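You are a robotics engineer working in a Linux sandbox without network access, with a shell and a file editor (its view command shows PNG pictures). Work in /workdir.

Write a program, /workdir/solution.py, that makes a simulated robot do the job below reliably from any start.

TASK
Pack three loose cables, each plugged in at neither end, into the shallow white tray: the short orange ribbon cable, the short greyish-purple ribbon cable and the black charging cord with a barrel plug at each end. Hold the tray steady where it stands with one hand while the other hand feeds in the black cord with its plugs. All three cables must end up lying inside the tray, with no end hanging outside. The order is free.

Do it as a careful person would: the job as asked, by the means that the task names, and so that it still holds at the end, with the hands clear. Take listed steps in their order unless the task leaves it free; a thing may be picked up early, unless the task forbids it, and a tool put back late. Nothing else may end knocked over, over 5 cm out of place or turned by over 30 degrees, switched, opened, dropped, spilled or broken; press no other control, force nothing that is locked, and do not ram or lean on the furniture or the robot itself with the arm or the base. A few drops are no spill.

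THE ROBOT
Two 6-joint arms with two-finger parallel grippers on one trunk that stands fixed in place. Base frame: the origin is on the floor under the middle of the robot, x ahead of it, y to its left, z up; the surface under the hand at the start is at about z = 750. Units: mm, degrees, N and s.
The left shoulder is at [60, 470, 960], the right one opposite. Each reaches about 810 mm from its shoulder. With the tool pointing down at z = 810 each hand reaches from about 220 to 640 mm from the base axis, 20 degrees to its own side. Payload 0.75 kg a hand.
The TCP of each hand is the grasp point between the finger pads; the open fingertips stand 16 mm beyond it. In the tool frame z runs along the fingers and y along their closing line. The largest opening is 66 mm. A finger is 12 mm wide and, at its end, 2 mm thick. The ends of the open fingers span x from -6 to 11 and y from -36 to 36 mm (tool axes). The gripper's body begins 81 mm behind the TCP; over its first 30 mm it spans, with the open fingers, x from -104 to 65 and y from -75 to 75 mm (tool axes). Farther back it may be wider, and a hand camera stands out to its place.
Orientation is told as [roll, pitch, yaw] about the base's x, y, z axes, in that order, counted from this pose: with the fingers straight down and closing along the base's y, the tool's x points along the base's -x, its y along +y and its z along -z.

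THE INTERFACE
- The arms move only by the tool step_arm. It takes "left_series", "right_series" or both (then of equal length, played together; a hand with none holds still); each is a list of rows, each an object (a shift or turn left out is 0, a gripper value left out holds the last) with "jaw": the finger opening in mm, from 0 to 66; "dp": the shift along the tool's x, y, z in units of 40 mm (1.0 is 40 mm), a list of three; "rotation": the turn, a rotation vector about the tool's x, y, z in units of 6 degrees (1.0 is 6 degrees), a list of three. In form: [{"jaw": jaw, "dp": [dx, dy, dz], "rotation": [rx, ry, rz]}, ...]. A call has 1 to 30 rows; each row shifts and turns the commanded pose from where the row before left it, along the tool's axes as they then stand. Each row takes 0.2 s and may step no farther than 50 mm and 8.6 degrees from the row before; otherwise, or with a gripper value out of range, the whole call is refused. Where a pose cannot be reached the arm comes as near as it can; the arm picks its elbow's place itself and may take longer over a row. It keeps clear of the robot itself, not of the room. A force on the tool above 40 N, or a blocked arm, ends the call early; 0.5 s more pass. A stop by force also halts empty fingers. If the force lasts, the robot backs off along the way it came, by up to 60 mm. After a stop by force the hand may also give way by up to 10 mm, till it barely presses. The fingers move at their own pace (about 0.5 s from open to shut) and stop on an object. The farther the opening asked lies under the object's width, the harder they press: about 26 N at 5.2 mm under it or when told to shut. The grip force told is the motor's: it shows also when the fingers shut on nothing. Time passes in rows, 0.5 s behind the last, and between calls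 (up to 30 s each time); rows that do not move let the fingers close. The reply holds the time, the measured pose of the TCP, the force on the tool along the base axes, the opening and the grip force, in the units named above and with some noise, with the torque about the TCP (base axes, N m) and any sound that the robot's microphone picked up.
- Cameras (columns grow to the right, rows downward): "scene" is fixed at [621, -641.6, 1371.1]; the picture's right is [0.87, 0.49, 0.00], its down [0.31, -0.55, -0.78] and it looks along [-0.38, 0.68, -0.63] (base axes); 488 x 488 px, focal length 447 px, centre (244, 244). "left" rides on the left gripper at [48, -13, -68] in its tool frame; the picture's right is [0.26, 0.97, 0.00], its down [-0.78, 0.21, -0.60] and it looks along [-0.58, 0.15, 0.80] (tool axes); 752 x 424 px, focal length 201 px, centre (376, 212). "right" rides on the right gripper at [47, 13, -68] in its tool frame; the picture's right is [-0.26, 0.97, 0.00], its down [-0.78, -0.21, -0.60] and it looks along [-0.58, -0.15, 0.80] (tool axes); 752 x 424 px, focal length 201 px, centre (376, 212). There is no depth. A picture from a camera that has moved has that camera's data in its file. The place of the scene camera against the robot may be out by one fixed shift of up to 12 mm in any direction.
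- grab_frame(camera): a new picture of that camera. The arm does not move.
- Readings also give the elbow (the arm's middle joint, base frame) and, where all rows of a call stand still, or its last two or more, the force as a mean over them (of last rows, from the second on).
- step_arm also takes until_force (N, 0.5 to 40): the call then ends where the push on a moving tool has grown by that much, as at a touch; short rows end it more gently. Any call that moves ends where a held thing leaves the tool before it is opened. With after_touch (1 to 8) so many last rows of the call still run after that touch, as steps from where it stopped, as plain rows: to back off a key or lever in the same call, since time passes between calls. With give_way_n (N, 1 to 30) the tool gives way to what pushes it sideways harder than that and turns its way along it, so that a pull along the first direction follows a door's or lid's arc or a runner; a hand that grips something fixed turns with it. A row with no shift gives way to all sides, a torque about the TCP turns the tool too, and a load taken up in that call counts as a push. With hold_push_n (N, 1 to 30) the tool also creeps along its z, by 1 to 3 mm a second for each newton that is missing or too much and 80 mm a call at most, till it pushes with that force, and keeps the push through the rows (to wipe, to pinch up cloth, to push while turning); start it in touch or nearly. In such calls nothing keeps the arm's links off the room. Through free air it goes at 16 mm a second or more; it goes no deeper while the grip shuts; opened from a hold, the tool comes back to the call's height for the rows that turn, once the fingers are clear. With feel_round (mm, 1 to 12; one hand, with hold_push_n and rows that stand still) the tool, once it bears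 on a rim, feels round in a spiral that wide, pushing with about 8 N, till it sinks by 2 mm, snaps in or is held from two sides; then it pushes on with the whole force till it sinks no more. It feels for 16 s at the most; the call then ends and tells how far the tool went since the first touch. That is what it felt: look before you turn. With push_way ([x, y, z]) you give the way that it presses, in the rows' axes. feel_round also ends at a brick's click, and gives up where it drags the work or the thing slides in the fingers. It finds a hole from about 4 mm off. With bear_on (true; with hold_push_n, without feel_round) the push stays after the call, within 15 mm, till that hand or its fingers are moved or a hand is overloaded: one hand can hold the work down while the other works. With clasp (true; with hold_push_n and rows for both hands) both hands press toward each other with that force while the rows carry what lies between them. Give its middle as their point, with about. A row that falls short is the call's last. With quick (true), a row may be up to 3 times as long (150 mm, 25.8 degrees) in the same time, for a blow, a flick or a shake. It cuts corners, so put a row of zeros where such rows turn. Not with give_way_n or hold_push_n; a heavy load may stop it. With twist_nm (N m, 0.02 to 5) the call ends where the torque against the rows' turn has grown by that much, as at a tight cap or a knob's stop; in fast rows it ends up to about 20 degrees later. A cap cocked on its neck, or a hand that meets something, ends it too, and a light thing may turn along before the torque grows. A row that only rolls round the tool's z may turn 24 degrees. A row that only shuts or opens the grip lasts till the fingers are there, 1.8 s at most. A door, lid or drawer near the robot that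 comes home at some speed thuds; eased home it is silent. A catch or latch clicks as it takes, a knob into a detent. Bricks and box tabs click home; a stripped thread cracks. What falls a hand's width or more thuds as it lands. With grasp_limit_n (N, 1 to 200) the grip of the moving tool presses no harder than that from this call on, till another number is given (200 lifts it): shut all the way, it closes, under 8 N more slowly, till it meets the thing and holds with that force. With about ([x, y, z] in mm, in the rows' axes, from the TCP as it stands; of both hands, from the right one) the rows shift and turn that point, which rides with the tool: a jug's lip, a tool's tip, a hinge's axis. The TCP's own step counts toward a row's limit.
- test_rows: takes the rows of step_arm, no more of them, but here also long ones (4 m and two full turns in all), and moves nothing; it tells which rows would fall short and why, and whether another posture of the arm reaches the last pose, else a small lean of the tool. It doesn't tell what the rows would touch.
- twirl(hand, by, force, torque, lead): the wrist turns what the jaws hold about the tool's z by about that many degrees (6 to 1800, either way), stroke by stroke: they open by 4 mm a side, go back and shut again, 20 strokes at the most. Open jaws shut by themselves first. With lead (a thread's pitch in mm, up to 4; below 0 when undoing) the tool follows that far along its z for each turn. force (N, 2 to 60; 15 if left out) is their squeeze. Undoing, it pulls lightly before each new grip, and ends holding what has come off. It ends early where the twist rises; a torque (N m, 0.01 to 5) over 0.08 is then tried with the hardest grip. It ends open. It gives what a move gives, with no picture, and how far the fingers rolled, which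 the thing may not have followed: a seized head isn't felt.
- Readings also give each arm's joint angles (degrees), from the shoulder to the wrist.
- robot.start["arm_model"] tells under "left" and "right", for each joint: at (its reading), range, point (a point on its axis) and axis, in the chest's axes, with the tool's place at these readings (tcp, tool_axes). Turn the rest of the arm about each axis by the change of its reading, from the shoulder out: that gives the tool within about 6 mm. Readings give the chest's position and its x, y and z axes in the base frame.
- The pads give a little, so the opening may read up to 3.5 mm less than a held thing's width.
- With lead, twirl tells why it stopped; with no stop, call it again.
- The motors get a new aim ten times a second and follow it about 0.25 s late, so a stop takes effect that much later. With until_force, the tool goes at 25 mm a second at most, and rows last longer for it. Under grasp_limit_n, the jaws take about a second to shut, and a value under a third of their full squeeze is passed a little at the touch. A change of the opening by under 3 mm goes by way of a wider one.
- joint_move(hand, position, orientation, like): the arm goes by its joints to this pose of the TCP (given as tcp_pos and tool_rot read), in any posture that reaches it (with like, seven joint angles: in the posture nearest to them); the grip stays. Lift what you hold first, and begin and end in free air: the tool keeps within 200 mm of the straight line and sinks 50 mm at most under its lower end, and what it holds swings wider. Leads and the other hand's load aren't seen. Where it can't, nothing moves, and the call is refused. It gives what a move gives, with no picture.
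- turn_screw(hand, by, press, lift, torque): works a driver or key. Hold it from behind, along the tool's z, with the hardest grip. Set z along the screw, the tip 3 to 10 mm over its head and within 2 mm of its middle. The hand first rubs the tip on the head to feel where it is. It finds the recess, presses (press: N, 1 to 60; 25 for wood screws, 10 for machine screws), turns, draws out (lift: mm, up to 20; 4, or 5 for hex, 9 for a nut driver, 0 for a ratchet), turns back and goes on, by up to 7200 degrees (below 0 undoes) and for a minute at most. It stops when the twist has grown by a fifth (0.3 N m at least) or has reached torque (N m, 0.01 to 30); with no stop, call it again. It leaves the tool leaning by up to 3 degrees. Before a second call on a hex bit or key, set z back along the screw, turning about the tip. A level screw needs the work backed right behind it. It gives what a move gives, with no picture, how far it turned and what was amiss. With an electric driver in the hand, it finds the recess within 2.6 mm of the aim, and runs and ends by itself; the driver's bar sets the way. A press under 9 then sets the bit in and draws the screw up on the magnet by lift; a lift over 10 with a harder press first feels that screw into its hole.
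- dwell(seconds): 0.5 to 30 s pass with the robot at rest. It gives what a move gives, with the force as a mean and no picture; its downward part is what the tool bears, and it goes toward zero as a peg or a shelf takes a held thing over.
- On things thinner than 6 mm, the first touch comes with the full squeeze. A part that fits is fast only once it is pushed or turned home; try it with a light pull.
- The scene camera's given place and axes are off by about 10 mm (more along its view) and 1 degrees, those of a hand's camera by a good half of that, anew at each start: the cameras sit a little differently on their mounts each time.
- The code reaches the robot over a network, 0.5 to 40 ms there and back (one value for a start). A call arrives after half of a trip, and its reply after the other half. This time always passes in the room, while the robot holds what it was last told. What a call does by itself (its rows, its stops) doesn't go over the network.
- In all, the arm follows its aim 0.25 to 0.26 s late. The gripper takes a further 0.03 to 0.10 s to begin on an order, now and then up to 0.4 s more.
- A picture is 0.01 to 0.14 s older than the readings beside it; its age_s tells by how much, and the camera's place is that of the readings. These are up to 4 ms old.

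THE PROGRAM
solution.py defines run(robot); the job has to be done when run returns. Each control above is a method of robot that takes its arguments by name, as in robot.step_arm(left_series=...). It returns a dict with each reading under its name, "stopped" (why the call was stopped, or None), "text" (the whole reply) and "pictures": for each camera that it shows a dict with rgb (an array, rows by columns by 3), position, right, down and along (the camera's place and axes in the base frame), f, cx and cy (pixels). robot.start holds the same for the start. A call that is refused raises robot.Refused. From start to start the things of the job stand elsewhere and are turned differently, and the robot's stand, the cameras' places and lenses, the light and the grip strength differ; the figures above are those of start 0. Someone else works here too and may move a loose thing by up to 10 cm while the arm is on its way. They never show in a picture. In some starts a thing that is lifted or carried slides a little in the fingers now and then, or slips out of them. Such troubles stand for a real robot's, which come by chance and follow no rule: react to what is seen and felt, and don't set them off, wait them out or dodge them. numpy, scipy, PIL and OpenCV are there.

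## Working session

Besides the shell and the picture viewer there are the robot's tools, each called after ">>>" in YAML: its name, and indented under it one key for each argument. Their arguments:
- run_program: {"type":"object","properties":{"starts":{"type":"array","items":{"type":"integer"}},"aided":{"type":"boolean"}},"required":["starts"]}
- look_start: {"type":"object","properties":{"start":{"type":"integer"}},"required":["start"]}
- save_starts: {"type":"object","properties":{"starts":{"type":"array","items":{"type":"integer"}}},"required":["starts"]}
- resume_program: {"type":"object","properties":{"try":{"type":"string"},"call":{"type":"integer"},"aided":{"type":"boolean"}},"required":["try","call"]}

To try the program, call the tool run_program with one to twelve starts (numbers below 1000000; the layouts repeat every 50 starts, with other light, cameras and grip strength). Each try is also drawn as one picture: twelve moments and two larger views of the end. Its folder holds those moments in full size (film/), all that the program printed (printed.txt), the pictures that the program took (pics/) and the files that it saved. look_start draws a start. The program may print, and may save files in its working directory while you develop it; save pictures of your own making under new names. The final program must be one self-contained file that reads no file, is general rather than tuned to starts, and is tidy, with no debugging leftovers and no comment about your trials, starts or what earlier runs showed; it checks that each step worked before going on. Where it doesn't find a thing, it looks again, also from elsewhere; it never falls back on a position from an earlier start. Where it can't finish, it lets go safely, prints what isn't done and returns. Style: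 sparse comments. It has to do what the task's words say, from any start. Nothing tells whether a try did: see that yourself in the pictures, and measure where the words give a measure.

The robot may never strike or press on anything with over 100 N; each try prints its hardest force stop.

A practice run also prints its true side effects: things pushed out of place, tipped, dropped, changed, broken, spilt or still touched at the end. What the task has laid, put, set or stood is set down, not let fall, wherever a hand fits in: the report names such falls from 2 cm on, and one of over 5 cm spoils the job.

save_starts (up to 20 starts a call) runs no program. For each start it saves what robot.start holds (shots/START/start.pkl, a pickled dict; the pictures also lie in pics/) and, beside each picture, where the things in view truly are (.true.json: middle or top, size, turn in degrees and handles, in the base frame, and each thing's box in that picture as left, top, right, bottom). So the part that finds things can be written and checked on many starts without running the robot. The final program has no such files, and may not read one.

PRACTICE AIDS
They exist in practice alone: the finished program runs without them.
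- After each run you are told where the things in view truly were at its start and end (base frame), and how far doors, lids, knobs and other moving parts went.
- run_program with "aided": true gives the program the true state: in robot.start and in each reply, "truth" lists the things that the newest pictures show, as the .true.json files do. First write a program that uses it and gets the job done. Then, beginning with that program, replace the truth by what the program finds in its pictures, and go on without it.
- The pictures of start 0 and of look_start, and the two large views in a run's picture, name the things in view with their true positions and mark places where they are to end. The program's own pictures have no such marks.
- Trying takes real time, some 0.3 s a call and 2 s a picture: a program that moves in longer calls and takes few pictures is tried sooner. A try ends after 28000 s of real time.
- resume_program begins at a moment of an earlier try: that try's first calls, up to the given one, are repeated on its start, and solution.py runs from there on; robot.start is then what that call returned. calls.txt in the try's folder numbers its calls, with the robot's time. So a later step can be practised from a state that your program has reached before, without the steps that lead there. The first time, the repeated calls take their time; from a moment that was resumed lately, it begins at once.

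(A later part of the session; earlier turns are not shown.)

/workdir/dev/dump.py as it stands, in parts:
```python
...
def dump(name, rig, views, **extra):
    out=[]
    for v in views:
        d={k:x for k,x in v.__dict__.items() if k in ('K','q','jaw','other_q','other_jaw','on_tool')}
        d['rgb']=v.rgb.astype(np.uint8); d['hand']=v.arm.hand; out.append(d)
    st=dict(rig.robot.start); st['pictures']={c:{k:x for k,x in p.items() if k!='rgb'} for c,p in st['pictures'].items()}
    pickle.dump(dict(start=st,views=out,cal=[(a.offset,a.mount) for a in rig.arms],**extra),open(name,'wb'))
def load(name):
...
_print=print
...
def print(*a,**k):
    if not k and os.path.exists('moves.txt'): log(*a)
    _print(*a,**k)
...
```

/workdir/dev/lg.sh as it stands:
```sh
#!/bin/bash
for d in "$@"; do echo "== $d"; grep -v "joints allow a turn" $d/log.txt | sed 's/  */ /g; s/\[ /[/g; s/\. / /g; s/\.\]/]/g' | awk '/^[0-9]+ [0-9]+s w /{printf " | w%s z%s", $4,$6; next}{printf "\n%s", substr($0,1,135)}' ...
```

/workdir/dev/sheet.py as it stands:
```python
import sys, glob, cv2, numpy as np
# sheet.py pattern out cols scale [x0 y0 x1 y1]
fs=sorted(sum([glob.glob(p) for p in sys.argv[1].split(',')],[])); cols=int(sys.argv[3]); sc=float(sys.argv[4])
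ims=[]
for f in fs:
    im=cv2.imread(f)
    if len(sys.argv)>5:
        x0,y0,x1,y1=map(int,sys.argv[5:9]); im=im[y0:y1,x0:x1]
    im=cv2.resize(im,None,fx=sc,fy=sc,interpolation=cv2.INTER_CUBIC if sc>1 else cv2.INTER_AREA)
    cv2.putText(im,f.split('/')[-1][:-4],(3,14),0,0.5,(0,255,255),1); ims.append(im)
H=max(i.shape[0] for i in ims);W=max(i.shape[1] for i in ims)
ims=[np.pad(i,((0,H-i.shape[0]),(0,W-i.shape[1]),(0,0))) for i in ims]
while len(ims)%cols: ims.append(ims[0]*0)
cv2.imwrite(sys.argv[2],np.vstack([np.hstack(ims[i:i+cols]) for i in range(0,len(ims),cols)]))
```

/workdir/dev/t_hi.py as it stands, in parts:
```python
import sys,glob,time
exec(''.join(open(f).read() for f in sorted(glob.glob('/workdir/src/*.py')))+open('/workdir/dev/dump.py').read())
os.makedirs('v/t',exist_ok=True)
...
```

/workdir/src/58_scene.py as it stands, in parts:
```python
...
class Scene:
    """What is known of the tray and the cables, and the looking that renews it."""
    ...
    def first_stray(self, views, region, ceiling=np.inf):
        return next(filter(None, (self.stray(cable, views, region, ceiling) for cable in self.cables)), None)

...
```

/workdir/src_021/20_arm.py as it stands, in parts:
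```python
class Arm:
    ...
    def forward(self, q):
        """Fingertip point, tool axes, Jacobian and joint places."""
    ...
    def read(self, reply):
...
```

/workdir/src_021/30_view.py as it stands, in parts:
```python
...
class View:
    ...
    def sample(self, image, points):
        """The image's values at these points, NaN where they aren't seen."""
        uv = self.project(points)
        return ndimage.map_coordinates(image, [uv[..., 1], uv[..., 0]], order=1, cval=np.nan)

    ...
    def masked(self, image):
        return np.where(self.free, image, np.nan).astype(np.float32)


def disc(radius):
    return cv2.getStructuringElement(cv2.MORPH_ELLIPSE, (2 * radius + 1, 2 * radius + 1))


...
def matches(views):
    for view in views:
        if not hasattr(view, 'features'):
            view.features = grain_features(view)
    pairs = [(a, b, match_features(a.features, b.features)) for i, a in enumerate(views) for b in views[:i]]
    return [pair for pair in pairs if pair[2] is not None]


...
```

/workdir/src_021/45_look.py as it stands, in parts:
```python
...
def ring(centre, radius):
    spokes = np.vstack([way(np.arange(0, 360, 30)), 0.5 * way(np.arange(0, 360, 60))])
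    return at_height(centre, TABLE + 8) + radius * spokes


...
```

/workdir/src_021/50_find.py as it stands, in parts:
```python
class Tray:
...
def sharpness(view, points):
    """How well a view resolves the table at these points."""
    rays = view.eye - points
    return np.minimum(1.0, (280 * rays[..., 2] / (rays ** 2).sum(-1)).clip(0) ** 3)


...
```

>>> run_program:
  starts: [11,20,18,17]
  aided: true

```text
start 11: the program ran to its end; ended at 1642 s after 676 calls; force stops 0; side effects: none; picture: runs/022_start11/film.png
truly, at the start (base frame, mm): rainbow jumper ribbon middle [399.0, -68.0, 755.0]; cube tray middle [391.0, 70.0, 760.0], turned 177.0 degrees; purple jumper ribbon middle [419.0, 337.0, 754.0]; barrel plug middle [513.0, -216.0, 753.0], turned 173.0 degrees; barrel plug middle [327.0, -251.0, 753.0], turned 162.0 degrees; rainbow ribbon plug middle [409.0, -26.0, 751.0], turned -179.0 degrees; purple ribbon connector middle [403.0, 307.0, 754.0], turned -90.0 degrees; rainbow ribbon connector middle [411.0, -79.0, 751.0], turned -90.0 degrees; white ribbon connector middle [546.0, 183.0, 753.0], turned -85.0 degrees; white jumper ribbon middle [548.0, 258.0, 771.0]; spare power lead middle [482.0, -290.0, 753.0]; short capacitor middle [592.0, 302.0, 768.0], turned -89.0 degrees; wired breadboard middle [591.0, 288.0, 756.0], turned -89.0 degrees; medium capacitor middle [602.0, 310.0, 769.0], turned -89.0 degrees; grey jumper wire middle [614.0, 328.0, 792.0]; navy jumper ribbon middle [630.0, 309.0, 792.0]
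truly, at the end (base frame, mm): rainbow jumper ribbon middle [420.0, 53.0, 758.0]; cube tray middle [382.0, 73.0, 760.0], turned -178.0 degrees; purple jumper ribbon middle [344.0, 68.0, 758.0]; barrel plug middle [384.0, 56.0, 760.0], turned 4.0 degrees; barrel plug middle [359.0, 26.0, 759.0], turned 176.0 degrees; navy ribbon plug middle [553.0, 311.0, 768.0], turned -89.0 degrees; white jumper ribbon middle [548.0, 258.0, 771.0]; white ribbon plug middle [571.0, 309.0, 768.0], turned -89.0 degrees; short capacitor middle [592.0, 302.0, 768.0], turned -89.0 degrees; grey jumper wire middle [614.0, 328.0, 792.0]; controller board middle [596.0, 342.0, 760.0], turned 91.0 degrees; medium capacitor middle [602.0, 310.0, 769.0], turned -89.0 degrees; laptop down key middle [582.0, 501.0, 768.0], slid to -0.0 (shut 0.0, open 1.0); laptop right key middle [590.0, 484.0, 768.0], slid to -0.0 (shut 0.0, open 1.0); number pad zero key middle [601.0, 463.0, 768.0], slid to -0.0 (shut 0.0, open 1.0); wired breadboard middle [591.0, 288.0, 756.0], turned -89.0 degrees
truly, parts that move: laptop down key slides from 0 (shut) to 1 (open) mm: -0 at the start, -0 to -0 on the way, -0 at the end; laptop right key slides from 0 (shut) to 1 (open) mm: -0 at the start, -0 to -0 on the way, -0 at the end; laptop left key slides from 0 (shut) to 1 (open) mm: -0 at the start, -0 to -0 on the way, -0 at the end; number pad zero key slides from 0 (shut) to 1 (open) mm: -0 at the start, -0 to -0 on the way, -0 at the end; laptop altgr key slides from 0 (shut) to 1 (open) mm: -0 at the start, -0 to -0 on the way, -0 at the end; laptop dot key slides from 0 (shut) to 1 (open) mm: -0 at the start, -0 to -0 on the way, -0 at the end; laptop slash key slides from 0 (shut) to 1 (open) mm: -0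 at the start, -0 to -0 on the way, -0 at the end; laptop up key slides from 0 (shut) to 1 (open) mm: -0 at the start, -0 to -0 on the way, -0 at the end
Setback: the orange ribbon is not in sight
Setback: there is no way to take hold of the black cord
Setback: the fingers have missed their grip
All three cables lie in the tray.
Setback: the fingers have missed their grip
Setback: there is no way to take hold of the black cord
Setback: the fingers have missed their grip

start 20: the program ran to its end; ended at 1413 s after 604 calls; force stops 0; side effects: none; picture: runs/022_start20/film.png
truly, at the start (base frame, mm): rainbow jumper ribbon middle [413.0, -8.0, 770.0]; cube tray middle [392.0, 110.0, 760.0], turned -177.0 degrees; purple jumper ribbon middle [419.0, 387.0, 754.0]; barrel plug middle [488.0, -68.0, 753.0], turned -98.0 degrees; barrel plug middle [448.0, -133.0, 753.0], turned 11.0 degrees; rainbow ribbon plug middle [409.0, 23.0, 752.0], turned -4.0 degrees; white ribbon connector middle [546.0, 234.0, 753.0], turned -85.0 degrees; purple ribbon connector middle [403.0, 357.0, 754.0], turned -90.0 degrees; white jumper ribbon middle [548.0, 309.0, 771.0]; rainbow ribbon connector middle [410.0, -29.0, 752.0], turned -89.0 degrees; spare power lead middle [411.0, -55.0, 753.0]; purple ribbon plug middle [403.0, 413.0, 754.0], turned 180.0 degrees; wired breadboard middle [591.0, 338.0, 756.0], turned -89.0 degrees; mini screwdriver middle [610.0, 31.0, 756.0], turned -106.0 degrees; medium capacitor middle [602.0, 361.0, 769.0], turned -89.0 degrees; green craft mat middle [622.0, 314.0, 751.0], turned -89.0 degrees
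truly, at the end (base frame, mm): rainbow jumper ribbon middle [412.0, 105.0, 763.0]; cube tray middle [384.0, 114.0, 760.0], turned -177.0 degrees; purple jumper ribbon middle [381.0, 117.0, 758.0]; barrel plug middle [384.0, 83.0, 764.0], turned -72.0 degrees; barrel plug middle [382.0, 73.0, 761.0], turned -47.0 degrees; white jumper ribbon middle [548.0, 309.0, 771.0]; purple ribbon plug middle [379.0, 141.0, 765.0], turned 36.0 degrees; purple ribbon connector middle [403.0, 150.0, 758.0], turned 17.0 degrees; grey jumper wire middle [614.0, 378.0, 792.0]; medium capacitor middle [602.0, 361.0, 769.0], turned -89.0 degrees; wired breadboard middle [591.0, 338.0, 756.0], turned -89.0 degrees; white ribbon connector middle [546.0, 234.0, 753.0], turned -85.0 degrees; controller board middle [596.0, 392.0, 760.0], turned 91.0 degrees; navy jumper ribbon middle [630.0, 359.0, 792.0]; spare power lead middle [365.0, 105.0, 762.0]; tall capacitor middle [629.0, 354.0, 774.0], turned -89.0 degrees
truly, parts that move: number pad zero key slides from 0 (shut) to 1 (open) mm: -0 at the start, -0 to -0 on the way, -0 at the end; number pad send key slides from 0 (shut) to 1 (open) mm: -0 at the start, -0 to -0 on the way, -0 at the end; laptop right key slides from 0 (shut) to 1 (open) mm: -0 at the start, -0 to -0 on the way, -0 at the end; parts scale tare button slides from 0 (shut) to 2 (open) mm: -0 at the start, -0 to -0 on the way, -0 at the end; laptop fn key slides from 0 (shut) to 1 (open) mm: -0 at the start, -0 to -0 on the way, -0 at the end; laptop ctrl key slides from 0 (shut) to 1 (open) mm: -0 at the start, -0 to -0 on the way, -0 at the end; laptop space key slides from 0 (shut) to 1 (open) mm: -0 at the start, -0 to -0 on the way, -0 at the end; laptop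 altgr key slides from 0 (shut) to 1 (open) mm: -0 at the start, -0 to -0 on the way, -0 at the end
All three cables lie in the tray.
Setback: the fingers have missed their grip
Setback: the fingers have missed their grip

start 18: the program ran to its end; ended at 907 s after 351 calls; force stops 0; side effects: none; picture: runs/022_start18/film.png
truly, at the start (base frame, mm): rainbow jumper ribbon middle [350.0, 31.0, 756.0]; cube tray middle [345.0, 168.0, 760.0], turned -76.0 degrees; purple jumper ribbon middle [369.0, 437.0, 754.0]; barrel plug middle [383.0, -14.0, 753.0], turned -123.0 degrees; barrel plug middle [278.0, -82.0, 753.0], turned 151.0 degrees; spare power lead middle [413.0, -52.0, 754.0]; rainbow ribbon connector middle [360.0, 21.0, 751.0], turned -91.0 degrees; white jumper ribbon middle [498.0, 358.0, 771.0]; rainbow ribbon plug middle [360.0, 73.0, 751.0], turned 179.0 degrees; navy ribbon plug middle [503.0, 411.0, 768.0], turned -89.0 degrees; violet ribbon plug middle [510.0, 406.0, 768.0], turned -89.0 degrees; grey jumper wire middle [564.0, 428.0, 792.0]; white ribbon plug middle [521.0, 409.0, 768.0], turned -89.0 degrees; navy jumper ribbon middle [580.0, 409.0, 792.0]; short capacitor middle [542.0, 403.0, 768.0], turned -89.0 degrees; medium capacitor middle [552.0, 410.0, 769.0], turned -89.0 degrees
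truly, at the end (base frame, mm): rainbow jumper ribbon middle [337.0, 200.0, 760.0]; cube tray middle [344.0, 169.0, 760.0], turned -74.0 degrees; purple jumper ribbon middle [373.0, 154.0, 758.0]; barrel plug middle [307.0, 139.0, 758.0], turned -98.0 degrees; barrel plug middle [312.0, 174.0, 762.0], turned 160.0 degrees; white jumper ribbon middle [498.0, 358.0, 771.0]; navy ribbon plug middle [503.0, 411.0, 768.0], turned -89.0 degrees; white ribbon plug middle [521.0, 409.0, 768.0], turned -89.0 degrees; white ribbon connector middle [496.0, 283.0, 753.0], turned -85.0 degrees; rainbow ribbon connector middle [326.0, 191.0, 755.0], turned 173.0 degrees; short capacitor middle [542.0, 403.0, 768.0], turned -89.0 degrees; spare power lead middle [340.0, 171.0, 768.0]; rainbow ribbon plug middle [378.0, 186.0, 755.0], turned 84.0 degrees; purple ribbon plug middle [358.0, 178.0, 758.0], turned 170.0 degrees; grey jumper wire middle [564.0, 428.0, 792.0]; wired breadboard middle [541.0, 388.0, 756.0], turned -89.0 degrees
truly, parts that move: laptop space key slides from 0 (shut) to 1 (open) mm: -0 at the start, -0 to -0 on the way, -0 at the end; laptop ctrl key slides from 0 (shut) to 1 (open) mm: -0 at the start, -0 to -0 on the way, -0 at the end; laptop shift key slides from 0 (shut) to 1 (open) mm: -0 at the start, -0 to -0 on the way, -0 at the end; laptop enter key slides from 0 (shut) to 1 (open) mm: -0 at the start, -0 to -0 on the way, -0 at the end; laptop caps key slides from 0 (shut) to 1 (open) mm: -0 at the start, -0 to -0 on the way, -0 at the end; laptop tab key slides from 0 (shut) to 1 (open) mm: -0 at the start, -0 to -0 on the way, -0 at the end; laptop altgr key slides from 0 (shut) to 1 (open) mm: -0 at the start, -0 to -0 on the way, -0 at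 the end; laptop left key slides from 0 (shut) to 1 (open) mm: -0 at the start, -0 to -0 on the way, -0 at the end
All three cables lie in the tray.
Setback: the fingers have missed their grip

start 17: the program ran to its end; ended at 1265 s after 503 calls; force stops 0; side effects: none; picture: runs/022_start17/film.png
truly, at the start (base frame, mm): rainbow jumper ribbon middle [393.0, -10.0, 753.0]; cube tray middle [294.0, 141.0, 760.0], turned 104.0 degrees; purple jumper ribbon middle [419.0, 387.0, 754.0]; barrel plug middle [431.0, -38.0, 753.0], turned -67.0 degrees; barrel plug middle [294.0, -249.0, 753.0], turned 58.0 degrees; spare power lead middle [345.0, -147.0, 753.0]; rainbow ribbon connector middle [410.0, -29.0, 753.0], turned -91.0 degrees; rainbow ribbon plug middle [410.0, 23.0, 751.0], turned -166.0 degrees; purple ribbon connector middle [403.0, 357.0, 754.0], turned -90.0 degrees; purple ribbon plug middle [403.0, 413.0, 754.0], turned 180.0 degrees; white jumper ribbon middle [548.0, 308.0, 771.0]; white ribbon connector middle [546.0, 233.0, 753.0], turned -85.0 degrees; short capacitor middle [592.0, 352.0, 768.0], turned -89.0 degrees; grey jumper wire middle [614.0, 378.0, 792.0]; wired breadboard middle [591.0, 338.0, 756.0], turned -89.0 degrees; navy jumper ribbon middle [630.0, 359.0, 792.0]
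truly, at the end (base frame, mm): rainbow jumper ribbon middle [270.0, 154.0, 762.0]; cube tray middle [290.0, 141.0, 760.0], turned 104.0 degrees; purple jumper ribbon middle [305.0, 93.0, 758.0]; barrel plug middle [269.0, 125.0, 758.0], turned -66.0 degrees; barrel plug middle [295.0, 152.0, 758.0], turned 85.0 degrees; rainbow ribbon plug middle [282.0, 193.0, 756.0], turned -166.0 degrees; navy ribbon plug middle [553.0, 361.0, 768.0], turned -89.0 degrees; white jumper ribbon middle [548.0, 308.0, 771.0]; spare power lead middle [283.0, 164.0, 763.0]; white ribbon plug middle [571.0, 359.0, 768.0], turned -89.0 degrees; short capacitor middle [592.0, 352.0, 768.0], turned -89.0 degrees; grey jumper wire middle [614.0, 378.0, 792.0]; medium capacitor middle [602.0, 360.0, 769.0], turned -89.0 degrees; rainbow ribbon connector middle [284.0, 129.0, 765.0], turned -116.0 degrees; white ribbon connector middle [546.0, 233.0, 753.0], turned -85.0 degrees; wired breadboard middle [591.0, 338.0, 756.0], turned -89.0 degrees
truly, parts that move: parts scale tare button slides from 0 (shut) to 2 (open) mm: -0 at the start, -0 to -0 on the way, -0 at the end; laptop space key slides from 0 (shut) to 1 (open) mm: -0 at the start, -0 to -0 on the way, -0 at the end; laptop ctrl key slides from 0 (shut) to 1 (open) mm: -0 at the start, -0 to -0 on the way, -0 at the end; laptop v key slides from 0 (shut) to 1 (open) mm: -0 at the start, -0 to -0 on the way, -0 at the end; laptop c key slides from 0 (shut) to 1 (open) mm: -0 at the start, -0 to -0 on the way, -0 at the end; laptop b key slides from 0 (shut) to 1 (open) mm: -0 at the start, -0 to -0 on the way, -0 at the end; laptop shift key slides from 0 (shut) to 1 (open) mm: -0 at the start, -0 to -0 on the way, -0 at the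 end; laptop caps key slides from 0 (shut) to 1 (open) mm: -0 at the start, -0 to -0 on the way, -0 at the end
All three cables lie in the tray.
```

```bash
cd /workdir; N=90 dev/lg.sh runs/022_start11 runs/022_start20 runs/022_start18 runs/022_start17 | sed 's/ tray \[.*//'
```

```text
== runs/022_start11

1 20s stow purple l cost 0.0 [414 350.4 750 ] [356 100.5] yaw -171 +0 [0 0] [0 0] | w0.2 z-0.3
23 74s hand_over orange r cost 0.2 [384.8 -52.7 750 ] [260 -30] yaw 64 +0 [0 0] [7 0] | w0.0 z-0.4
47 113s m01 NOT WHOLE orange None
57 135s m02 NOT WHOLE orange None
68 165s m03 NOT WHOLE orange None
79 192s m04 NOT WHOLE orange None
90 223s m05 NOT WHOLE orange None
103 262s m06 NOT WHOLE orange None
115 298s m07 NOT WHOLE orange None
127 334s m08 NOT WHOLE orange None
127 334s Setback: the orange ribbon is not in sight
128 342s fetch black r cost 0.0 [332.3 -249 750 ] [300 -34.7] yaw 160 -61 [0 0] [0 0] | w5.0 z-0.2
154 411s fetch black l cost 0.8 [282.7 -32.6 750 ] [262.4 154.4] yaw 314 -44 [0 0] [7 0] | w11.1 z3.7
180 459s m10 NOT WHOLE black 436
194 505s hold [460.7 46.6 768.6] w 2.0 lean 55
194 505s fetch black l cost 0.8 [269.4 139.1 750 ] [300 579.9] yaw 288 -18 [7 -7] [0 0] | w5.6 z0.9
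223 562s wind_in black l cost 6.8 [262.4 177.6 750 ] [396.2 94.1] yaw 100 -305 [7 0] [-7 7] | w5.6 z1.1
261 655s m13 black 0..67/108 out245 h23
261 655s wind_in black l cost 4.1 [348.4 369.2 750 ] [401.8 56.1] yaw 108 -253 [0 0] [0 28] | w5.2 z-0.3
290 722s m14 black 48..89/110 out53 h23
290 722s tuck_in black l cost 1.7 [409.2 183 758.5] [403.5 75.6] yaw 354 -170 [-7 0] [-21 7] | w2.7 z-0.2
326 806s m15 orange 0..32/33 out92 h5
326 806s wind_in orange l cost 3.7 [248.9 -37.4 750 ] [398.9 79 ] yaw 152 +310 [7 0] [-7 14] | w0.1 z1.0
357 880s m16 black 65..75/104 out-22 h32
375 922s m17 black 64..74/103 out-25 h32
382 952s hold [311.5 53.5 768.4] w 2.0 lean 55
382 952s lay_over black l cost 1.5 [415.8 58.8 773.5] [411.6 53.2] yaw -37 +0 [7 7] [7 14] | w1.8 z-2.0
415 1001s m18 no stray
433 1048s m19 black 0..10/11 out2 h8
440 1081s hold [314.6 53.8 767.4] w 2.1 lean 55
440 1081s Setback: there is no way to take hold of the black cord
454 1103s m20 black 88..118/119 out-8 h70
454 1103s lay_over black l cost 0.3 [428.2 120.3 802.5] [442.2 113.6] yaw 83 +0 [0 0] [0 0]
461 1131s Setback: the fingers have missed their grip
478 1156s m21 no stray
496 1200s m22 orange 0..30/39 out-20 h44
504 1233s hold [312.4 51.8 767.6] w 2.0 lean 55
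504 1233s lay_over orange l cost 1.3 [414.9 92.5 786.2] [434.8 112.4] yaw 316 +0 [0 0] [0 -7] | w0.0 z-0.8
535 1278s m23 no stray
553 1323s m24 no stray
553 1323s All three cables lie in the tray.
554 1347s --- ARCH 0
561 1370s hold [311.9 50.8 768 ] w 2.0 lean 55
561 1370s arch black l cost 1.7 [426.1 49.1 767.7] [404.6 63.9] yaw 337 +110 [7 7] [0 7]
568 1381s Setback: the fingers have missed their grip
585 1408s m25 orange 12..36/39 out-20 h58
585 1408s lay_over orange l cost 1.5 [394 81.8 800.5] [357.5 67.1] yaw -68 +0 [-7 14] [0 28] | w0.0 z-1.9
619 1479s m26 black 0..25/56 out3 h8
619 1479s Setback: there is no way to take hold of the black cord
633 1510s m27 no stray
633 1510s --- ARCH 1
633 1510s arch black l cost 0.9 [413.8 91.2 764.8] [398.1 86.1] yaw 48 -110 [7 7] [0 14]
639 1539s Setback: the fingers have missed their grip
657 1572s m28 no stray
675 1622s m29 no stray
== runs/022_start20

13 57s stow purple l cost 0.0 [435.5 392.1 750 ] [374.3 113.2] yaw -33 +0 [0 0] [0 0] | w0.8 z0.1
34 100s untangle orange l cost 0.7 [404.1 -17.1 786.8] [404.1 -17.1] yaw -104 +0 [0 14] [0 14] | w0.7 z-4.4
43 118s untangle black r cost 1.7 [487.7 -68.3 750 ] [370 -543.2] yaw -99 -4 [0 -28] [0 0] | w5.3 z1.4
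74 182s m02 NOT WHOLE black 432
90 224s hand_over orange r cost 0.2 [404.6 -27.1 783.1] [300 -30] yaw 90 +0 [0 -7] [0 -7] | w1.0 z-1.2
116 286s stow orange l cost 0.4 [291.6 -27.6 773.9] [422.8 98.9] yaw -26 -30 [-7 7] [-7 7] | w0.1 z-3.9
139 341s fetch black r cost 0.0 [413.5 -156.4 750 ] [300 -3.8] yaw 128 -1 [0 0] [0 0] | w5.3 z-0.5
165 384s m07 NOT WHOLE black 436
172 411s fetch black l cost 0.5 [305.2 -7.4 750 ] [267 185.2] yaw 316 -46 [0 0] [7 0] | w5.6 z-0.2
196 454s m09 NOT WHOLE black 432
208 492s hold [467.7 84.1 768.7] w 1.6 lean 55
208 492s fetch black l cost 0.7 [269.2 173.6 750 ] [300 610.7] yaw 304 -34 [7 -7] [0 0] | w5.4 z-0.5
233 537s wind_in black l cost 5.8 [293.3 209 750 ] [402.5 124.1] yaw 60 -270 [0 0] [-7 0] | w5.3 z-0.9
268 627s m12 black 0..62/105 out218 h21
268 627s wind_in black l cost 4.7 [342.4 370.1 750 ] [396.9 82.3] yaw 130 -294 [0 0] [-28 7] | w5.3 z-0.6
306 728s m13 black 51..76/77 out38 h38
306 728s tuck_in black l cost 2.0 [433.5 202.2 777.8] [418.4 112 ] yaw -9 -170 [-7 0] [-14 7] | w2.5 z0.7
337 791s m14 black 57..71/106 out-15 h38
337 791s lay_over black l cost 1.8 [443.2 119.2 778.8] [429.4 140.5] yaw 33 +0 [14 14] [14 7] | w2.4 z-0.1
371 856s m15 no stray
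389 901s m16 no stray
389 901s All three cables lie in the tray.
390 925s --- ARCH 0
398 946s hold [315.1 79.3 768.5] w 2.1 lean 55
398 946s arch black l cost 3.7 [406.3 145.4 752 ] [397.8 125.9] yaw 12 +110 [0 -14] [0 7]
405 956s Setback: the fingers have missed their grip
423 989s m17 no stray
423 989s --- ARCH 1
423 989s arch black l cost 1.9 [359.6 130.3 752.8] [371.8 120.3] yaw 26 -110 [14 7] [7 21] | w2.4 z-0.7
456 1078s m18 black 26..29/30 out5 h40
456 1078s tuck_in black l cost 4.3 [309.4 97.5 781.4] [349.1 98.9] yaw 47 +0 [14 21] [14 21]
465 1098s Setback: the fingers have missed their grip
482 1128s m19 black 17..32/60 out-23 h40
482 1128s lay_over black l cost 1.0 [347.2 105.1 782.4] [374.6 113.6] yaw 107 +0 [-7 21] [-7 14] | w2.5 z-0.4
519 1202s m20 orange 27..32/33 out5 h22
519 1202s tuck_in orange l cost 1.8 [408.7 66.5 763.4] [406.7 106.3] yaw -82 +0 [0 21] [0 14] | w0.2 z-0.3
548 1269s m21 black 28..38/59 out-35 h40
548 1269s lay_over black l cost 0.9 [358 122.7 781.8] [366.5 133.7] yaw -38 +0 [-14 14] [-7 7] | w2.1 z0.5
584 1341s m22 no stray
602 1391s m23 no stray
== runs/022_start18

0 0s m00 NOT WHOLE black 120
12 42s m01 NOT WHOLE black 264
24 86s stow purple l cost 0.0 [394.5 428.8 750 ] [382.5 123.3] yaw -97 -30 [0 0] [0 0] | w0.1 z-0.3
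46 134s stow orange l cost 0.0 [340.9 38.6 750 ] [346.7 205.1] yaw 64 -90 [0 0] [0 0] | w0.7 z-0.8
73 196s fetch black l cost 6.6 [305.2 -99.3 750 ] [232.1 270 ] yaw 347 -77 [-21 7] [21 0] | w1.8 z0.3
105 274s hold [308.3 107.3 767.4] w 2.1 lean 50
105 274s fetch black l cost 2.7 [241.3 292 750 ] [330 669.1] yaw 254 +16 [14 7] [0 0] | w5.5 z1.4
134 333s wind_in black l cost 11.6 [276.7 289.2 750 ] [327.9 159.7] yaw 160 +302 [7 -7] [0 14] | w5.4 z0.1
171 439s m07 black 0..66/88 out236 h23
171 439s wind_in black l cost 5.0 [327.2 472.6 750 ] [344.3 141 ] yaw 250 +280 [0 0] [0 35] | w5.1 z0.1
199 509s m08 black 0..26/41 out32 h26
199 509s tuck_in black l cost 1.8 [253.8 189.7 766.4] [335.3 190.7] yaw 106 -170 [7 0] [0 14] | w1.9 z-1.4
227 578s m09 black 64..89/111 out26 h22
227 578s tuck_in black l cost 0.1 [418.9 219.4 750 ] [351.2 197.2] yaw 111 +0 [0 0] [0 0] | w2.0 z-0.7
253 627s m10 no stray
272 684s m11 no stray
272 684s All three cables lie in the tray.
273 710s --- ARCH 0
279 726s hold [342.6 86.3 767.6] w 1.9 lean 45
279 726s arch black l cost 3.5 [335.7 150.7 755.3] [342.2 156.7] yaw 13 +110 [21 7] [0 28]
286 737s Setback: the fingers have missed their grip
303 764s m12 no stray
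303 764s --- ARCH 1
303 764s arch black l cost 3.6 [369.8 149.4 761.9] [359.4 157.7] yaw 50 -110 [14 14] [0 21] | w2.5 z-1.2
332 838s m13 no stray
350 887s m14 black 0..16/85 out-34 h62
== runs/022_start17

1 21s stow purple l cost 0.0 [417.5 398.6 750 ] [315.4 114.6] yaw -154 -30 [0 0] [0 0] | w0.2 z0.6
23 69s untangle orange l cost 0.2 [366.1 -3.6 750 ] [366.1 -3.6] yaw 69 +0 [0 7] [0 7] | w0.0 z0.3
31 86s untangle black r cost 0.1 [293 -252.8 750 ] [320 -537.8] yaw 60 -144 [0 0] [0 0] | w5.2 z-0.1
63 152s m01 NOT WHOLE black 372
87 225s stow orange l cost 1.1 [376.8 -39.8 750 ] [272.1 153.2] yaw -50 +30 [-7 14] [0 0] | w0.1 z0.2
110 290s fetch black r cost 0.4 [374.5 -213.6 750 ] [400 0] yaw -5 +88 [0 0] [0 -14] | w5.2 z0.1
134 331s m05 NOT WHOLE black 376
151 386s fetch black l cost 0.8 [401.3 0.5 750 ] [408.5 247.8] yaw 68 +22 [0 14] [0 7] | w5.5 z0.5
174 432s m07 NOT WHOLE black 380
194 493s hold [250.4 86 768.7] w 1.8 lean 55
194 493s fetch black l cost 0.0 [405.8 249.3 750 ] [360 646.6] yaw 78 +12 [0 0] [0 0] | w5.5 z-0.0
219 546s m09 NOT WHOLE black 376
231 582s wind_in black l cost 11.0 [398 304 750] [286.5 162.3] yaw -46 +239 [0 0] [7 42] | w5.1 z0.3
268 678s m11 black 0..63/91 out209 h22
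268 678s wind_in black l cost 3.8 [340 428.4 750 ] [280.4 120 ] yaw 223 +295 [0 0] [7 28] | w5.7 z0.7
296 741s m12 black 25..67/78 out42 h22
296 741s tuck_in black l cost 5.4 [202.7 217.7 750 ] [304.5 202.3] yaw -164 +170 [21 14] [7 0] | w2.0 z1.4
325 806s m13 black 97..104/113 out6 h26
325 806s tuck_in black l cost 0.3 [298 201.7 753.6] [297.5 159.9] yaw 113 +0 [0 0] [0 7] | w1.1 z0.3
351 864s m14 black 86..93/108 out-1 h29
351 864s tuck_in black l cost 0.1 [249 170 761.8] [279.1 178 ] yaw -155 +0 [0 0] [0 0] | w2.2 z-1.0
378 925s m15 black 53..67/105 out13 h34
378 925s tuck_in black l cost 0.3 [343.6 202.5 773.5] [294.2 186.7] yaw 108 +0 [0 0] [0 0] | w1.8 z-0.6
404 982s m16 no stray
422 1029s m17 no stray
422 1029s All three cables lie in the tray.
423 1054s --- ARCH 0
430 1075s hold [353 111.4 768.9] w 2.0 lean 55
430 1075s arch black l cost 1.9 [303.5 191.7 764.1] [296 166.6] yaw -65 +110 [-7 14] [0 7] | w1.1 z-0.4
457 1122s m18 no stray
457 1122s --- ARCH 1
457 1122s arch black l cost 1.1 [302.1 192.3 771.8] [295.5 167.6] yaw -28 -110 [-7 7] [0 7] | w1.9 z0.0
484 1200s m19 no stray
502 1248s m20 no stray
```

```bash
cd /workdir; R=runs/022_start11; python3 dev/sheet.py "$R/m00.png,$R/m01.png,$R/m02.png,$R/m15.png,$R/m19.png,$R/m20.png,$R/m22.png,$R/m23.png,$R/m25.png,$R/m26.png,runs/022_start18/m14.png,runs/022_start20/m18.png" v/s.png 4 1.0
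```

```text
(no output)
```

View /workdir/v/s.png

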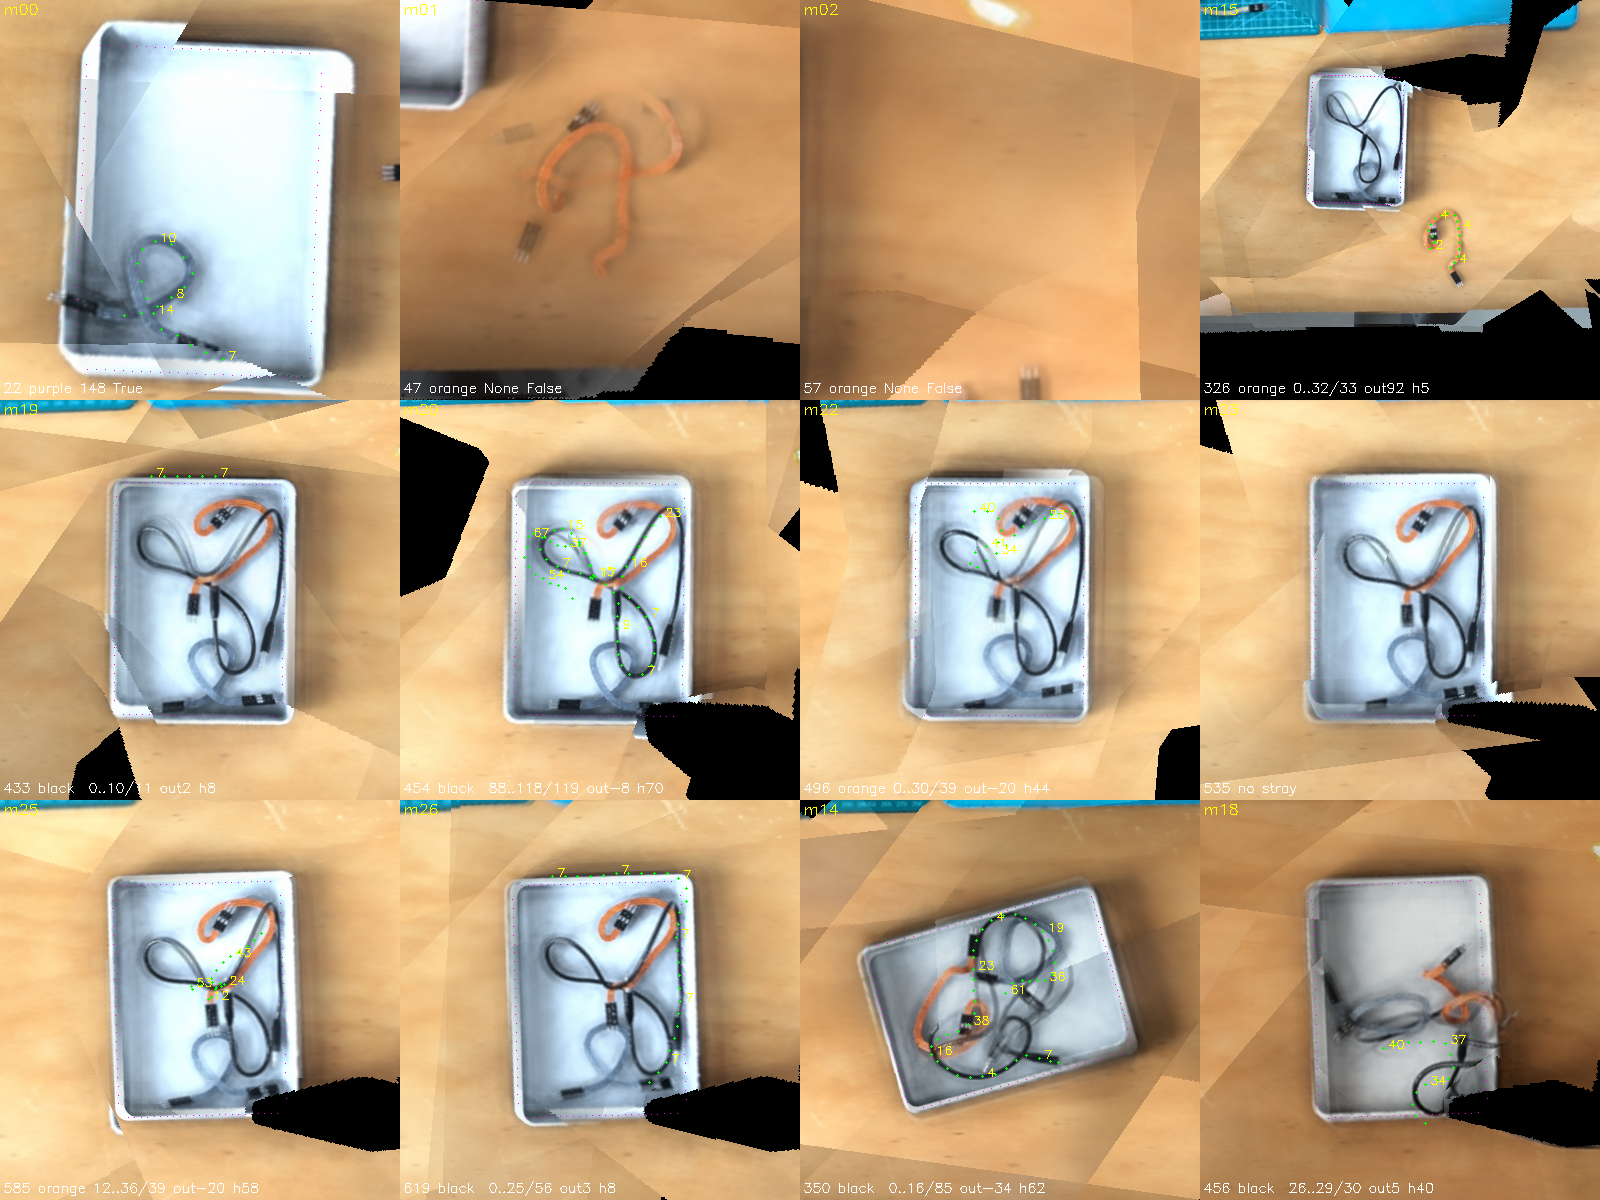

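```bash
cd /workdir; cat > dev/t_full.py <<'E'
import sys,glob
exec(''.join(open(f).read() for f in sorted(glob.glob('/workdir/src/*.py')))+open('/workdir/dev/dump.py').read())
rig,V,D=load(sys.argv[1]); A=[]
for v in V:
    p,R=v.arm.forward(v.q+v.arm.offset)[:2]
    print(v.arm.hand,v.eye.round(),(v.tool[0]-p).round(1),np.degrees(v.q).round(),v.jaw); A.append(v.rgb[...,::-1].astype(np.uint8))
print([(V.index(a),V.index(b),len(m[0])) for a,b,m in matches(V)])
A+=[A[0]*0]*(-len(A)%2)
cv2.imwrite('v/s.png',np.vstack([np.hstack(A[i:i+2]) for i in range(0,len(A),2)]))
E
python3 dev/t_full.py runs/022_start11/v01.pkl; awk '$1>=23 && $1<=48' runs/022_start11/moves.txt | sed 's/  */ /g' | cut -c1-130
```

```text
right [ 247. -123.  919.] [ 0.2 -0.2 -0.2] [ 50.  19. 110.  45.  41. -31.] 0.5
right [227.  39. 921.] [0.  0.  0.3] [  83.   47.   64.  -32.   94. -141.] 0.5
right [378. -62. 940.] [-0.1 -0.2 -0.4] [  52.   38.   68.   15.   86. -136.] 0.5
right [262.  19. 939.] [ 0.1 -0.1 -0.1] [  76.   40.   69.  -21.   88. -148.] 0.5
right [230.  40. 941.] [-0.   0.   0.3] [  79.   42.   65.  -20.   90. -150.] 0.5
[(1, 0, 60), (2, 0, 43), (2, 1, 28), (3, 0, 60), (3, 1, 60), (3, 2, 39), (4, 0, 56), (4, 1, 60), (4, 2, 21), (4, 3, 60)]
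23 l 29 goal [340. 380. 930.] err [-1.2 -0.6 -0.1] F [14.3 -5.2 1. ] w 0.0 
24 r 12 goal [384.8 -52.7 805. ] err [3. 0.5 4.1] F [-12. -15.2 1.4] w 16.8 
26 r 6 goal [384.8 -52.7 764. ] err [1.7 0.2 2.6] F [1.3 2.8 4.5] w 16.8 
27 r 2 goal [384.8 -52.7 764. ] err [ 1. -0.8 -1.6] F [-5.7 -8.3 3.3] w 16.8 
28 r 5 goal [384.8 -52.7 752.5] err [ 0.1 -1.3 -0.8] F [-2.9 -4. 3.9] w 16.8 
29 r 3 goal [384.8 -52.7 750.1] err [ 0.2 -1.1 -0.2] F [-1.6 -1.3 5.1] w 16.8 
30 r 2 goal [384.8 -52.7 750.1] err [-2.5 0.5 -0.6] F [-0.9 0.7 9.1] w 0.0 {'grasp_limit_n': 15} 
31 r 17 goal [260. -30. 764.2] err [ 2.1 -0.5 1.6] F [ -7.7 -14.2 2.2] w 0.0 
32 r 2 goal [260. -30. 764.2] err [ 2.6 -0.2 0.7] F [-2.4 -5.2 2.3] w 16.8 
33 r 5 goal [260.3 -30. 780.8] err [ 3.3 -1.1 -0.4] F [ 1.3 1.9 -8. ] w 16.8 
34 r 5 goal [263.5 -30. 822. ] err [ 2. -0.4 0.2] F [-0.6 1.6 -8.2] w 16.8 
35 r 4 goal [264.8 -30. 844. ] err [ 1.3 -1.1 -0.1] F [-0.3 1.8 -9.5] w 16.8 
36 r 2 goal [264.8 -30. 844. ] err [2. 0.7 1.7] F [ 7.2 14. -4. ] w 0.5 {'grasp_limit_n': 15} 
37 r 10 goal [274.5 -55.1 857.3] err [-0.2 0.1 -1. ] F [ 9.3 12.9 -5.3] w 0.5 
40 r 35 goal [226.1 -23.1 844.9] err [1.8 0.1 1.3] F [ -2.3 -19.9 1.6] w 0.5 
42 r 14 goal [306.4 -51.6 874.7] err [ 1. -0. 1.9] F [10.9 15.9 -3.2] w 0.5 
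44 r 13 goal [245.3 -32.8 860.3] err [ 0.1 -1.8 -0.8] F [-0.3 -4.7 3.3] w 0.5 
46 r 4 goal [214.6 -15.1 861.8] err [0.4 0.1 0.7] F [ -3.3 -21.4 -0.7] w 0.5 
48 r 9 goal [325.3 -40. 829.9] err [ 1.2 -0.4 -0.8] F [ 3.7 18.6 -6.8] w 0.5 
```

View /workdir/v/s.png

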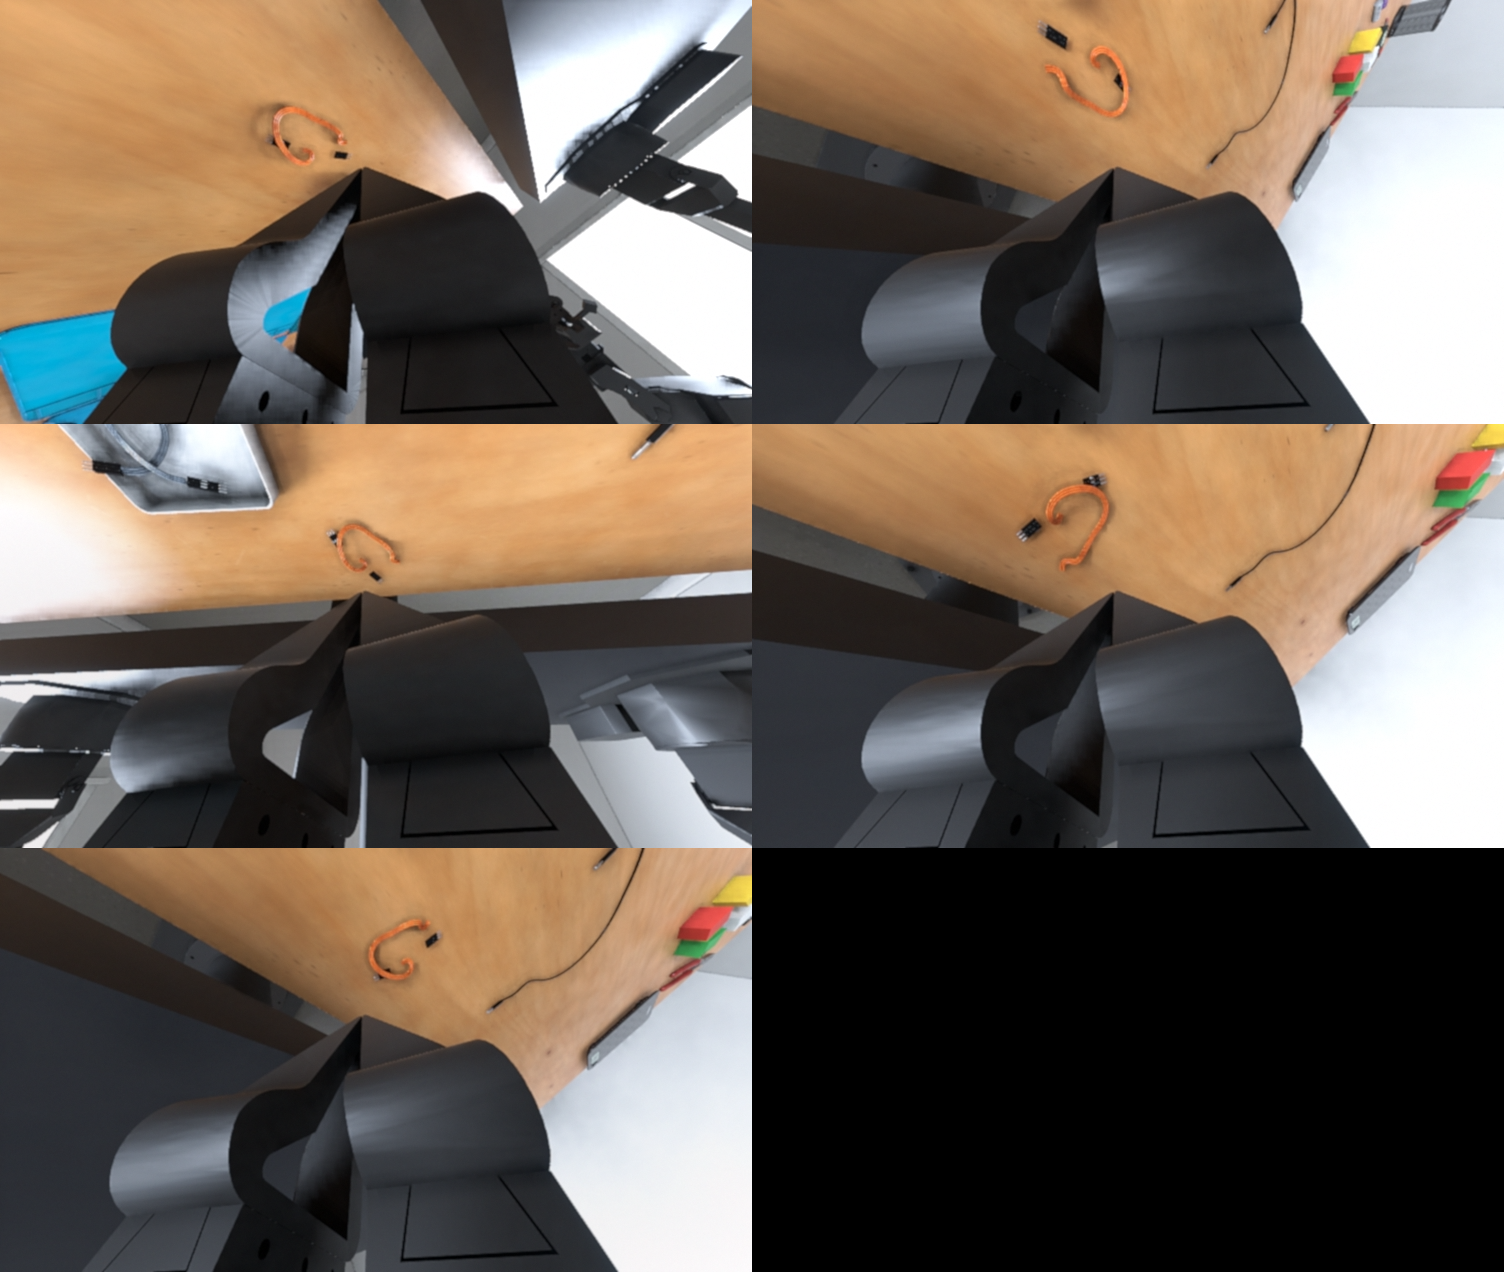

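```bash
cd /workdir; cat > dev/t_gh.py <<'E'
import sys,glob,time
exec(''.join(open(f).read() for f in sorted(glob.glob('/workdir/src/*.py')))+open('/workdir/dev/dump.py').read())
for a in sys.argv[1:]:
    r,s,k=a.split(':'); rig,V,D=load('runs/%s_start%s/v%s.pkl'%(r,s,k)); sc=Scene(rig); sc.tray=Tray(*D['tray']); sc.wood=np.full(sc.ground.size[::-1],50.0)
    s=sc.first_stray(V,ring(sc.tray.centre,50),Tray.RIM+8)
    if s is None: _print(a,None); continue
    P=s.run; _print(a,s.cable.name,'score %.1f'%(s.sure[s.first:s.last+1]-0.33).clip(0).sum(),'z',' '.join('%d'%z for z in P[::3,2]-750))
    _print('   sure        ',''.join('%d'%min(9,10*x) for x in s.sure[s.first:s.last+1]))
    for v in V:
        x=v.sample(v.masked(cv2.dilate(s.cable.kind(v),disc(1))),P); d=v.eye-P.mean(0)
        _print('   %5.2f %5.2f '%tuple(d[:2]/d[2]),''.join('.' if np.isnan(y) else '%d'%min(9,10*y) for y in x),'w%.2f'%sharpness(v,P.mean(0)))
E
python3 dev/t_gh.py 022:11:20 022:11:22 022:11:25 022:18:14 022:11:16 021:11:12 021:26:10 022:20:14 022:20:18
```

```text
022:11:20 the black cord score 3.5 z 30 40 49 57 67 70 64 58 49 39 34
   sure         2434444367555110323344544445554
    0.20  0.68  9999999999999200800059999999999 w1.00
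    0.03 -0.51  ............................... w1.00
    0.84 -0.08  09............................. w1.00
   -0.44 -0.28  100000001............0200000000 w1.00
   -0.18 -0.31  ............................... w1.00
    0.40  0.80  9999999999999490999999999999999 w1.00
    0.40  0.79  9999999999999450999999999999999 w1.00
022:11:22 the orange ribbon score 4.5 z 40 40 40 40 44 40 34 34 34 34 28
   sure         4410000144388937878100154112213
   -1.09 -0.13  ............................... w0.65
    0.48  0.61  9920000990099999999609999899999 w1.00
    0.07  0.35  .......00..........000000000000 w1.00
   -0.84  0.77  0000000099999929999000099000000 w1.00
   -0.04  1.26  9999999999999999999999999...... w0.79
   -0.58 -0.39  .............................89 w1.00
   -0.32 -0.34  ....................00099989969 w1.00
022:11:25 the orange ribbon score 2.8 z 31 39 46 57 58 51 43 36 28
   sure         3312332234492533344445666
    0.01  0.32  9999999999998999999999999 w1.00
   -0.81  0.82  992000000................ w1.00
    0.81  1.00  00000000.......0000000000 w0.65
    0.11  0.11  9999000000094900000069999 w1.00
   -0.89  0.26  0000999999998999999999999 w0.85
   -0.92  0.26  0002999999999999999999999 w0.83
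    0.04  0.35  9999999999990899999999999 w1.00
022:18:14 the black cord score 3.2 z 61 58 49 39 31 29
   sure         70015541122677757
   -0.12  0.76  91699999999999999 w1.00
   -0.93 -0.98  00000000900999999 w0.55
    0.37  0.37  90599999999999999 w1.00
   -0.73  0.49  .........07999... w1.00
   -0.07 -0.43  99009990152999999 w1.00
    0.51 -0.17  .0069990099999999 w1.00
    0.59  0.87  .......0009999979 w0.80
022:11:16 the black cord score 3.7 z 28 31 31 30
   sure         65577779536
   -1.01 -0.00  8.......... w0.68
    0.40  1.13  99999999999 w0.64
   -0.21  0.25  99999999979 w1.00
   -0.50  0.38  99999999999 w1.00
   -0.59 -0.31  99999999... w1.00
    0.74  0.86  99999999999 w0.74
    0.20  0.34  99999999999 w1.00
021:11:12 the black cord score 6.3 z 31 37 42 48 53 60 61 61 58 49 40 30
   sure         3225564453312354876745635885533443
    0.19  0.82  8037999999..........99999999976775 w1.00
   -1.14 -0.09  8888999991597999999999999999999999 w0.48
   -0.22 -0.26  7999999999649999999999999999999999 w1.00
   -0.79  0.73  999997798899989999998..........882 w1.00
   -0.20 -0.24  5999999999413999999999999999999999 w1.00
    0.48  0.71  9489999999.............99998734499 w1.00
   -0.77 -0.24  2466556630398999899999999999999999 w1.00
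021:26:10 the black cord score 5.3 z 28 36 42 46 44 40 31
   sure         7545585477886691323
    0.18  0.95  9999999999999...... w1.00
   -0.21 -0.50  9999999999999997499 w1.00
    1.11  0.56  6299999999995599000 w0.75
   -0.35  0.14  9998999999999999980 w1.00
   -0.73  0.20  9999889999999990009 w1.00
   -0.10 -0.50  9984998999999999999 w1.00
   -0.21 -0.40  9998999999999994979 w1.00
022:20:14 the black cord score 3.5 z 28 32 36 38 33
   sure         757568745433335
   -0.56 -0.19  999999999999999 w1.00
   -0.15  1.06  659999999999999 w0.90
   -0.70 -0.23  999999999799999 w1.00
   -1.35  0.64  999999999999999 w0.26
    0.52  0.01  999999998999967 w1.00
   -0.16 -0.39  999999999900048 w1.00
   -0.44 -0.45  99999999940.... w1.00
022:20:18 the black cord score 7.0 z 31 37 42 52 55 48 39 29
   sure         8997566553588854555476
    1.06  0.51  ...................... w0.47
   -0.49  0.13  9999999999999999999999 w1.00
    0.65  0.03  9999999..........99898 w1.00
    0.54  1.30  ...................... w0.41
    0.17  1.06  9999999995999992010099 w1.00
    0.48  0.24  ...................... w1.00
   -0.46  0.12  9999999999999999999999 w1.00
    0.47  0.95  ...................... w1.00
    1.02  2.65  ...................... w0.02
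    1.23  1.83  ...................... w0.03
```

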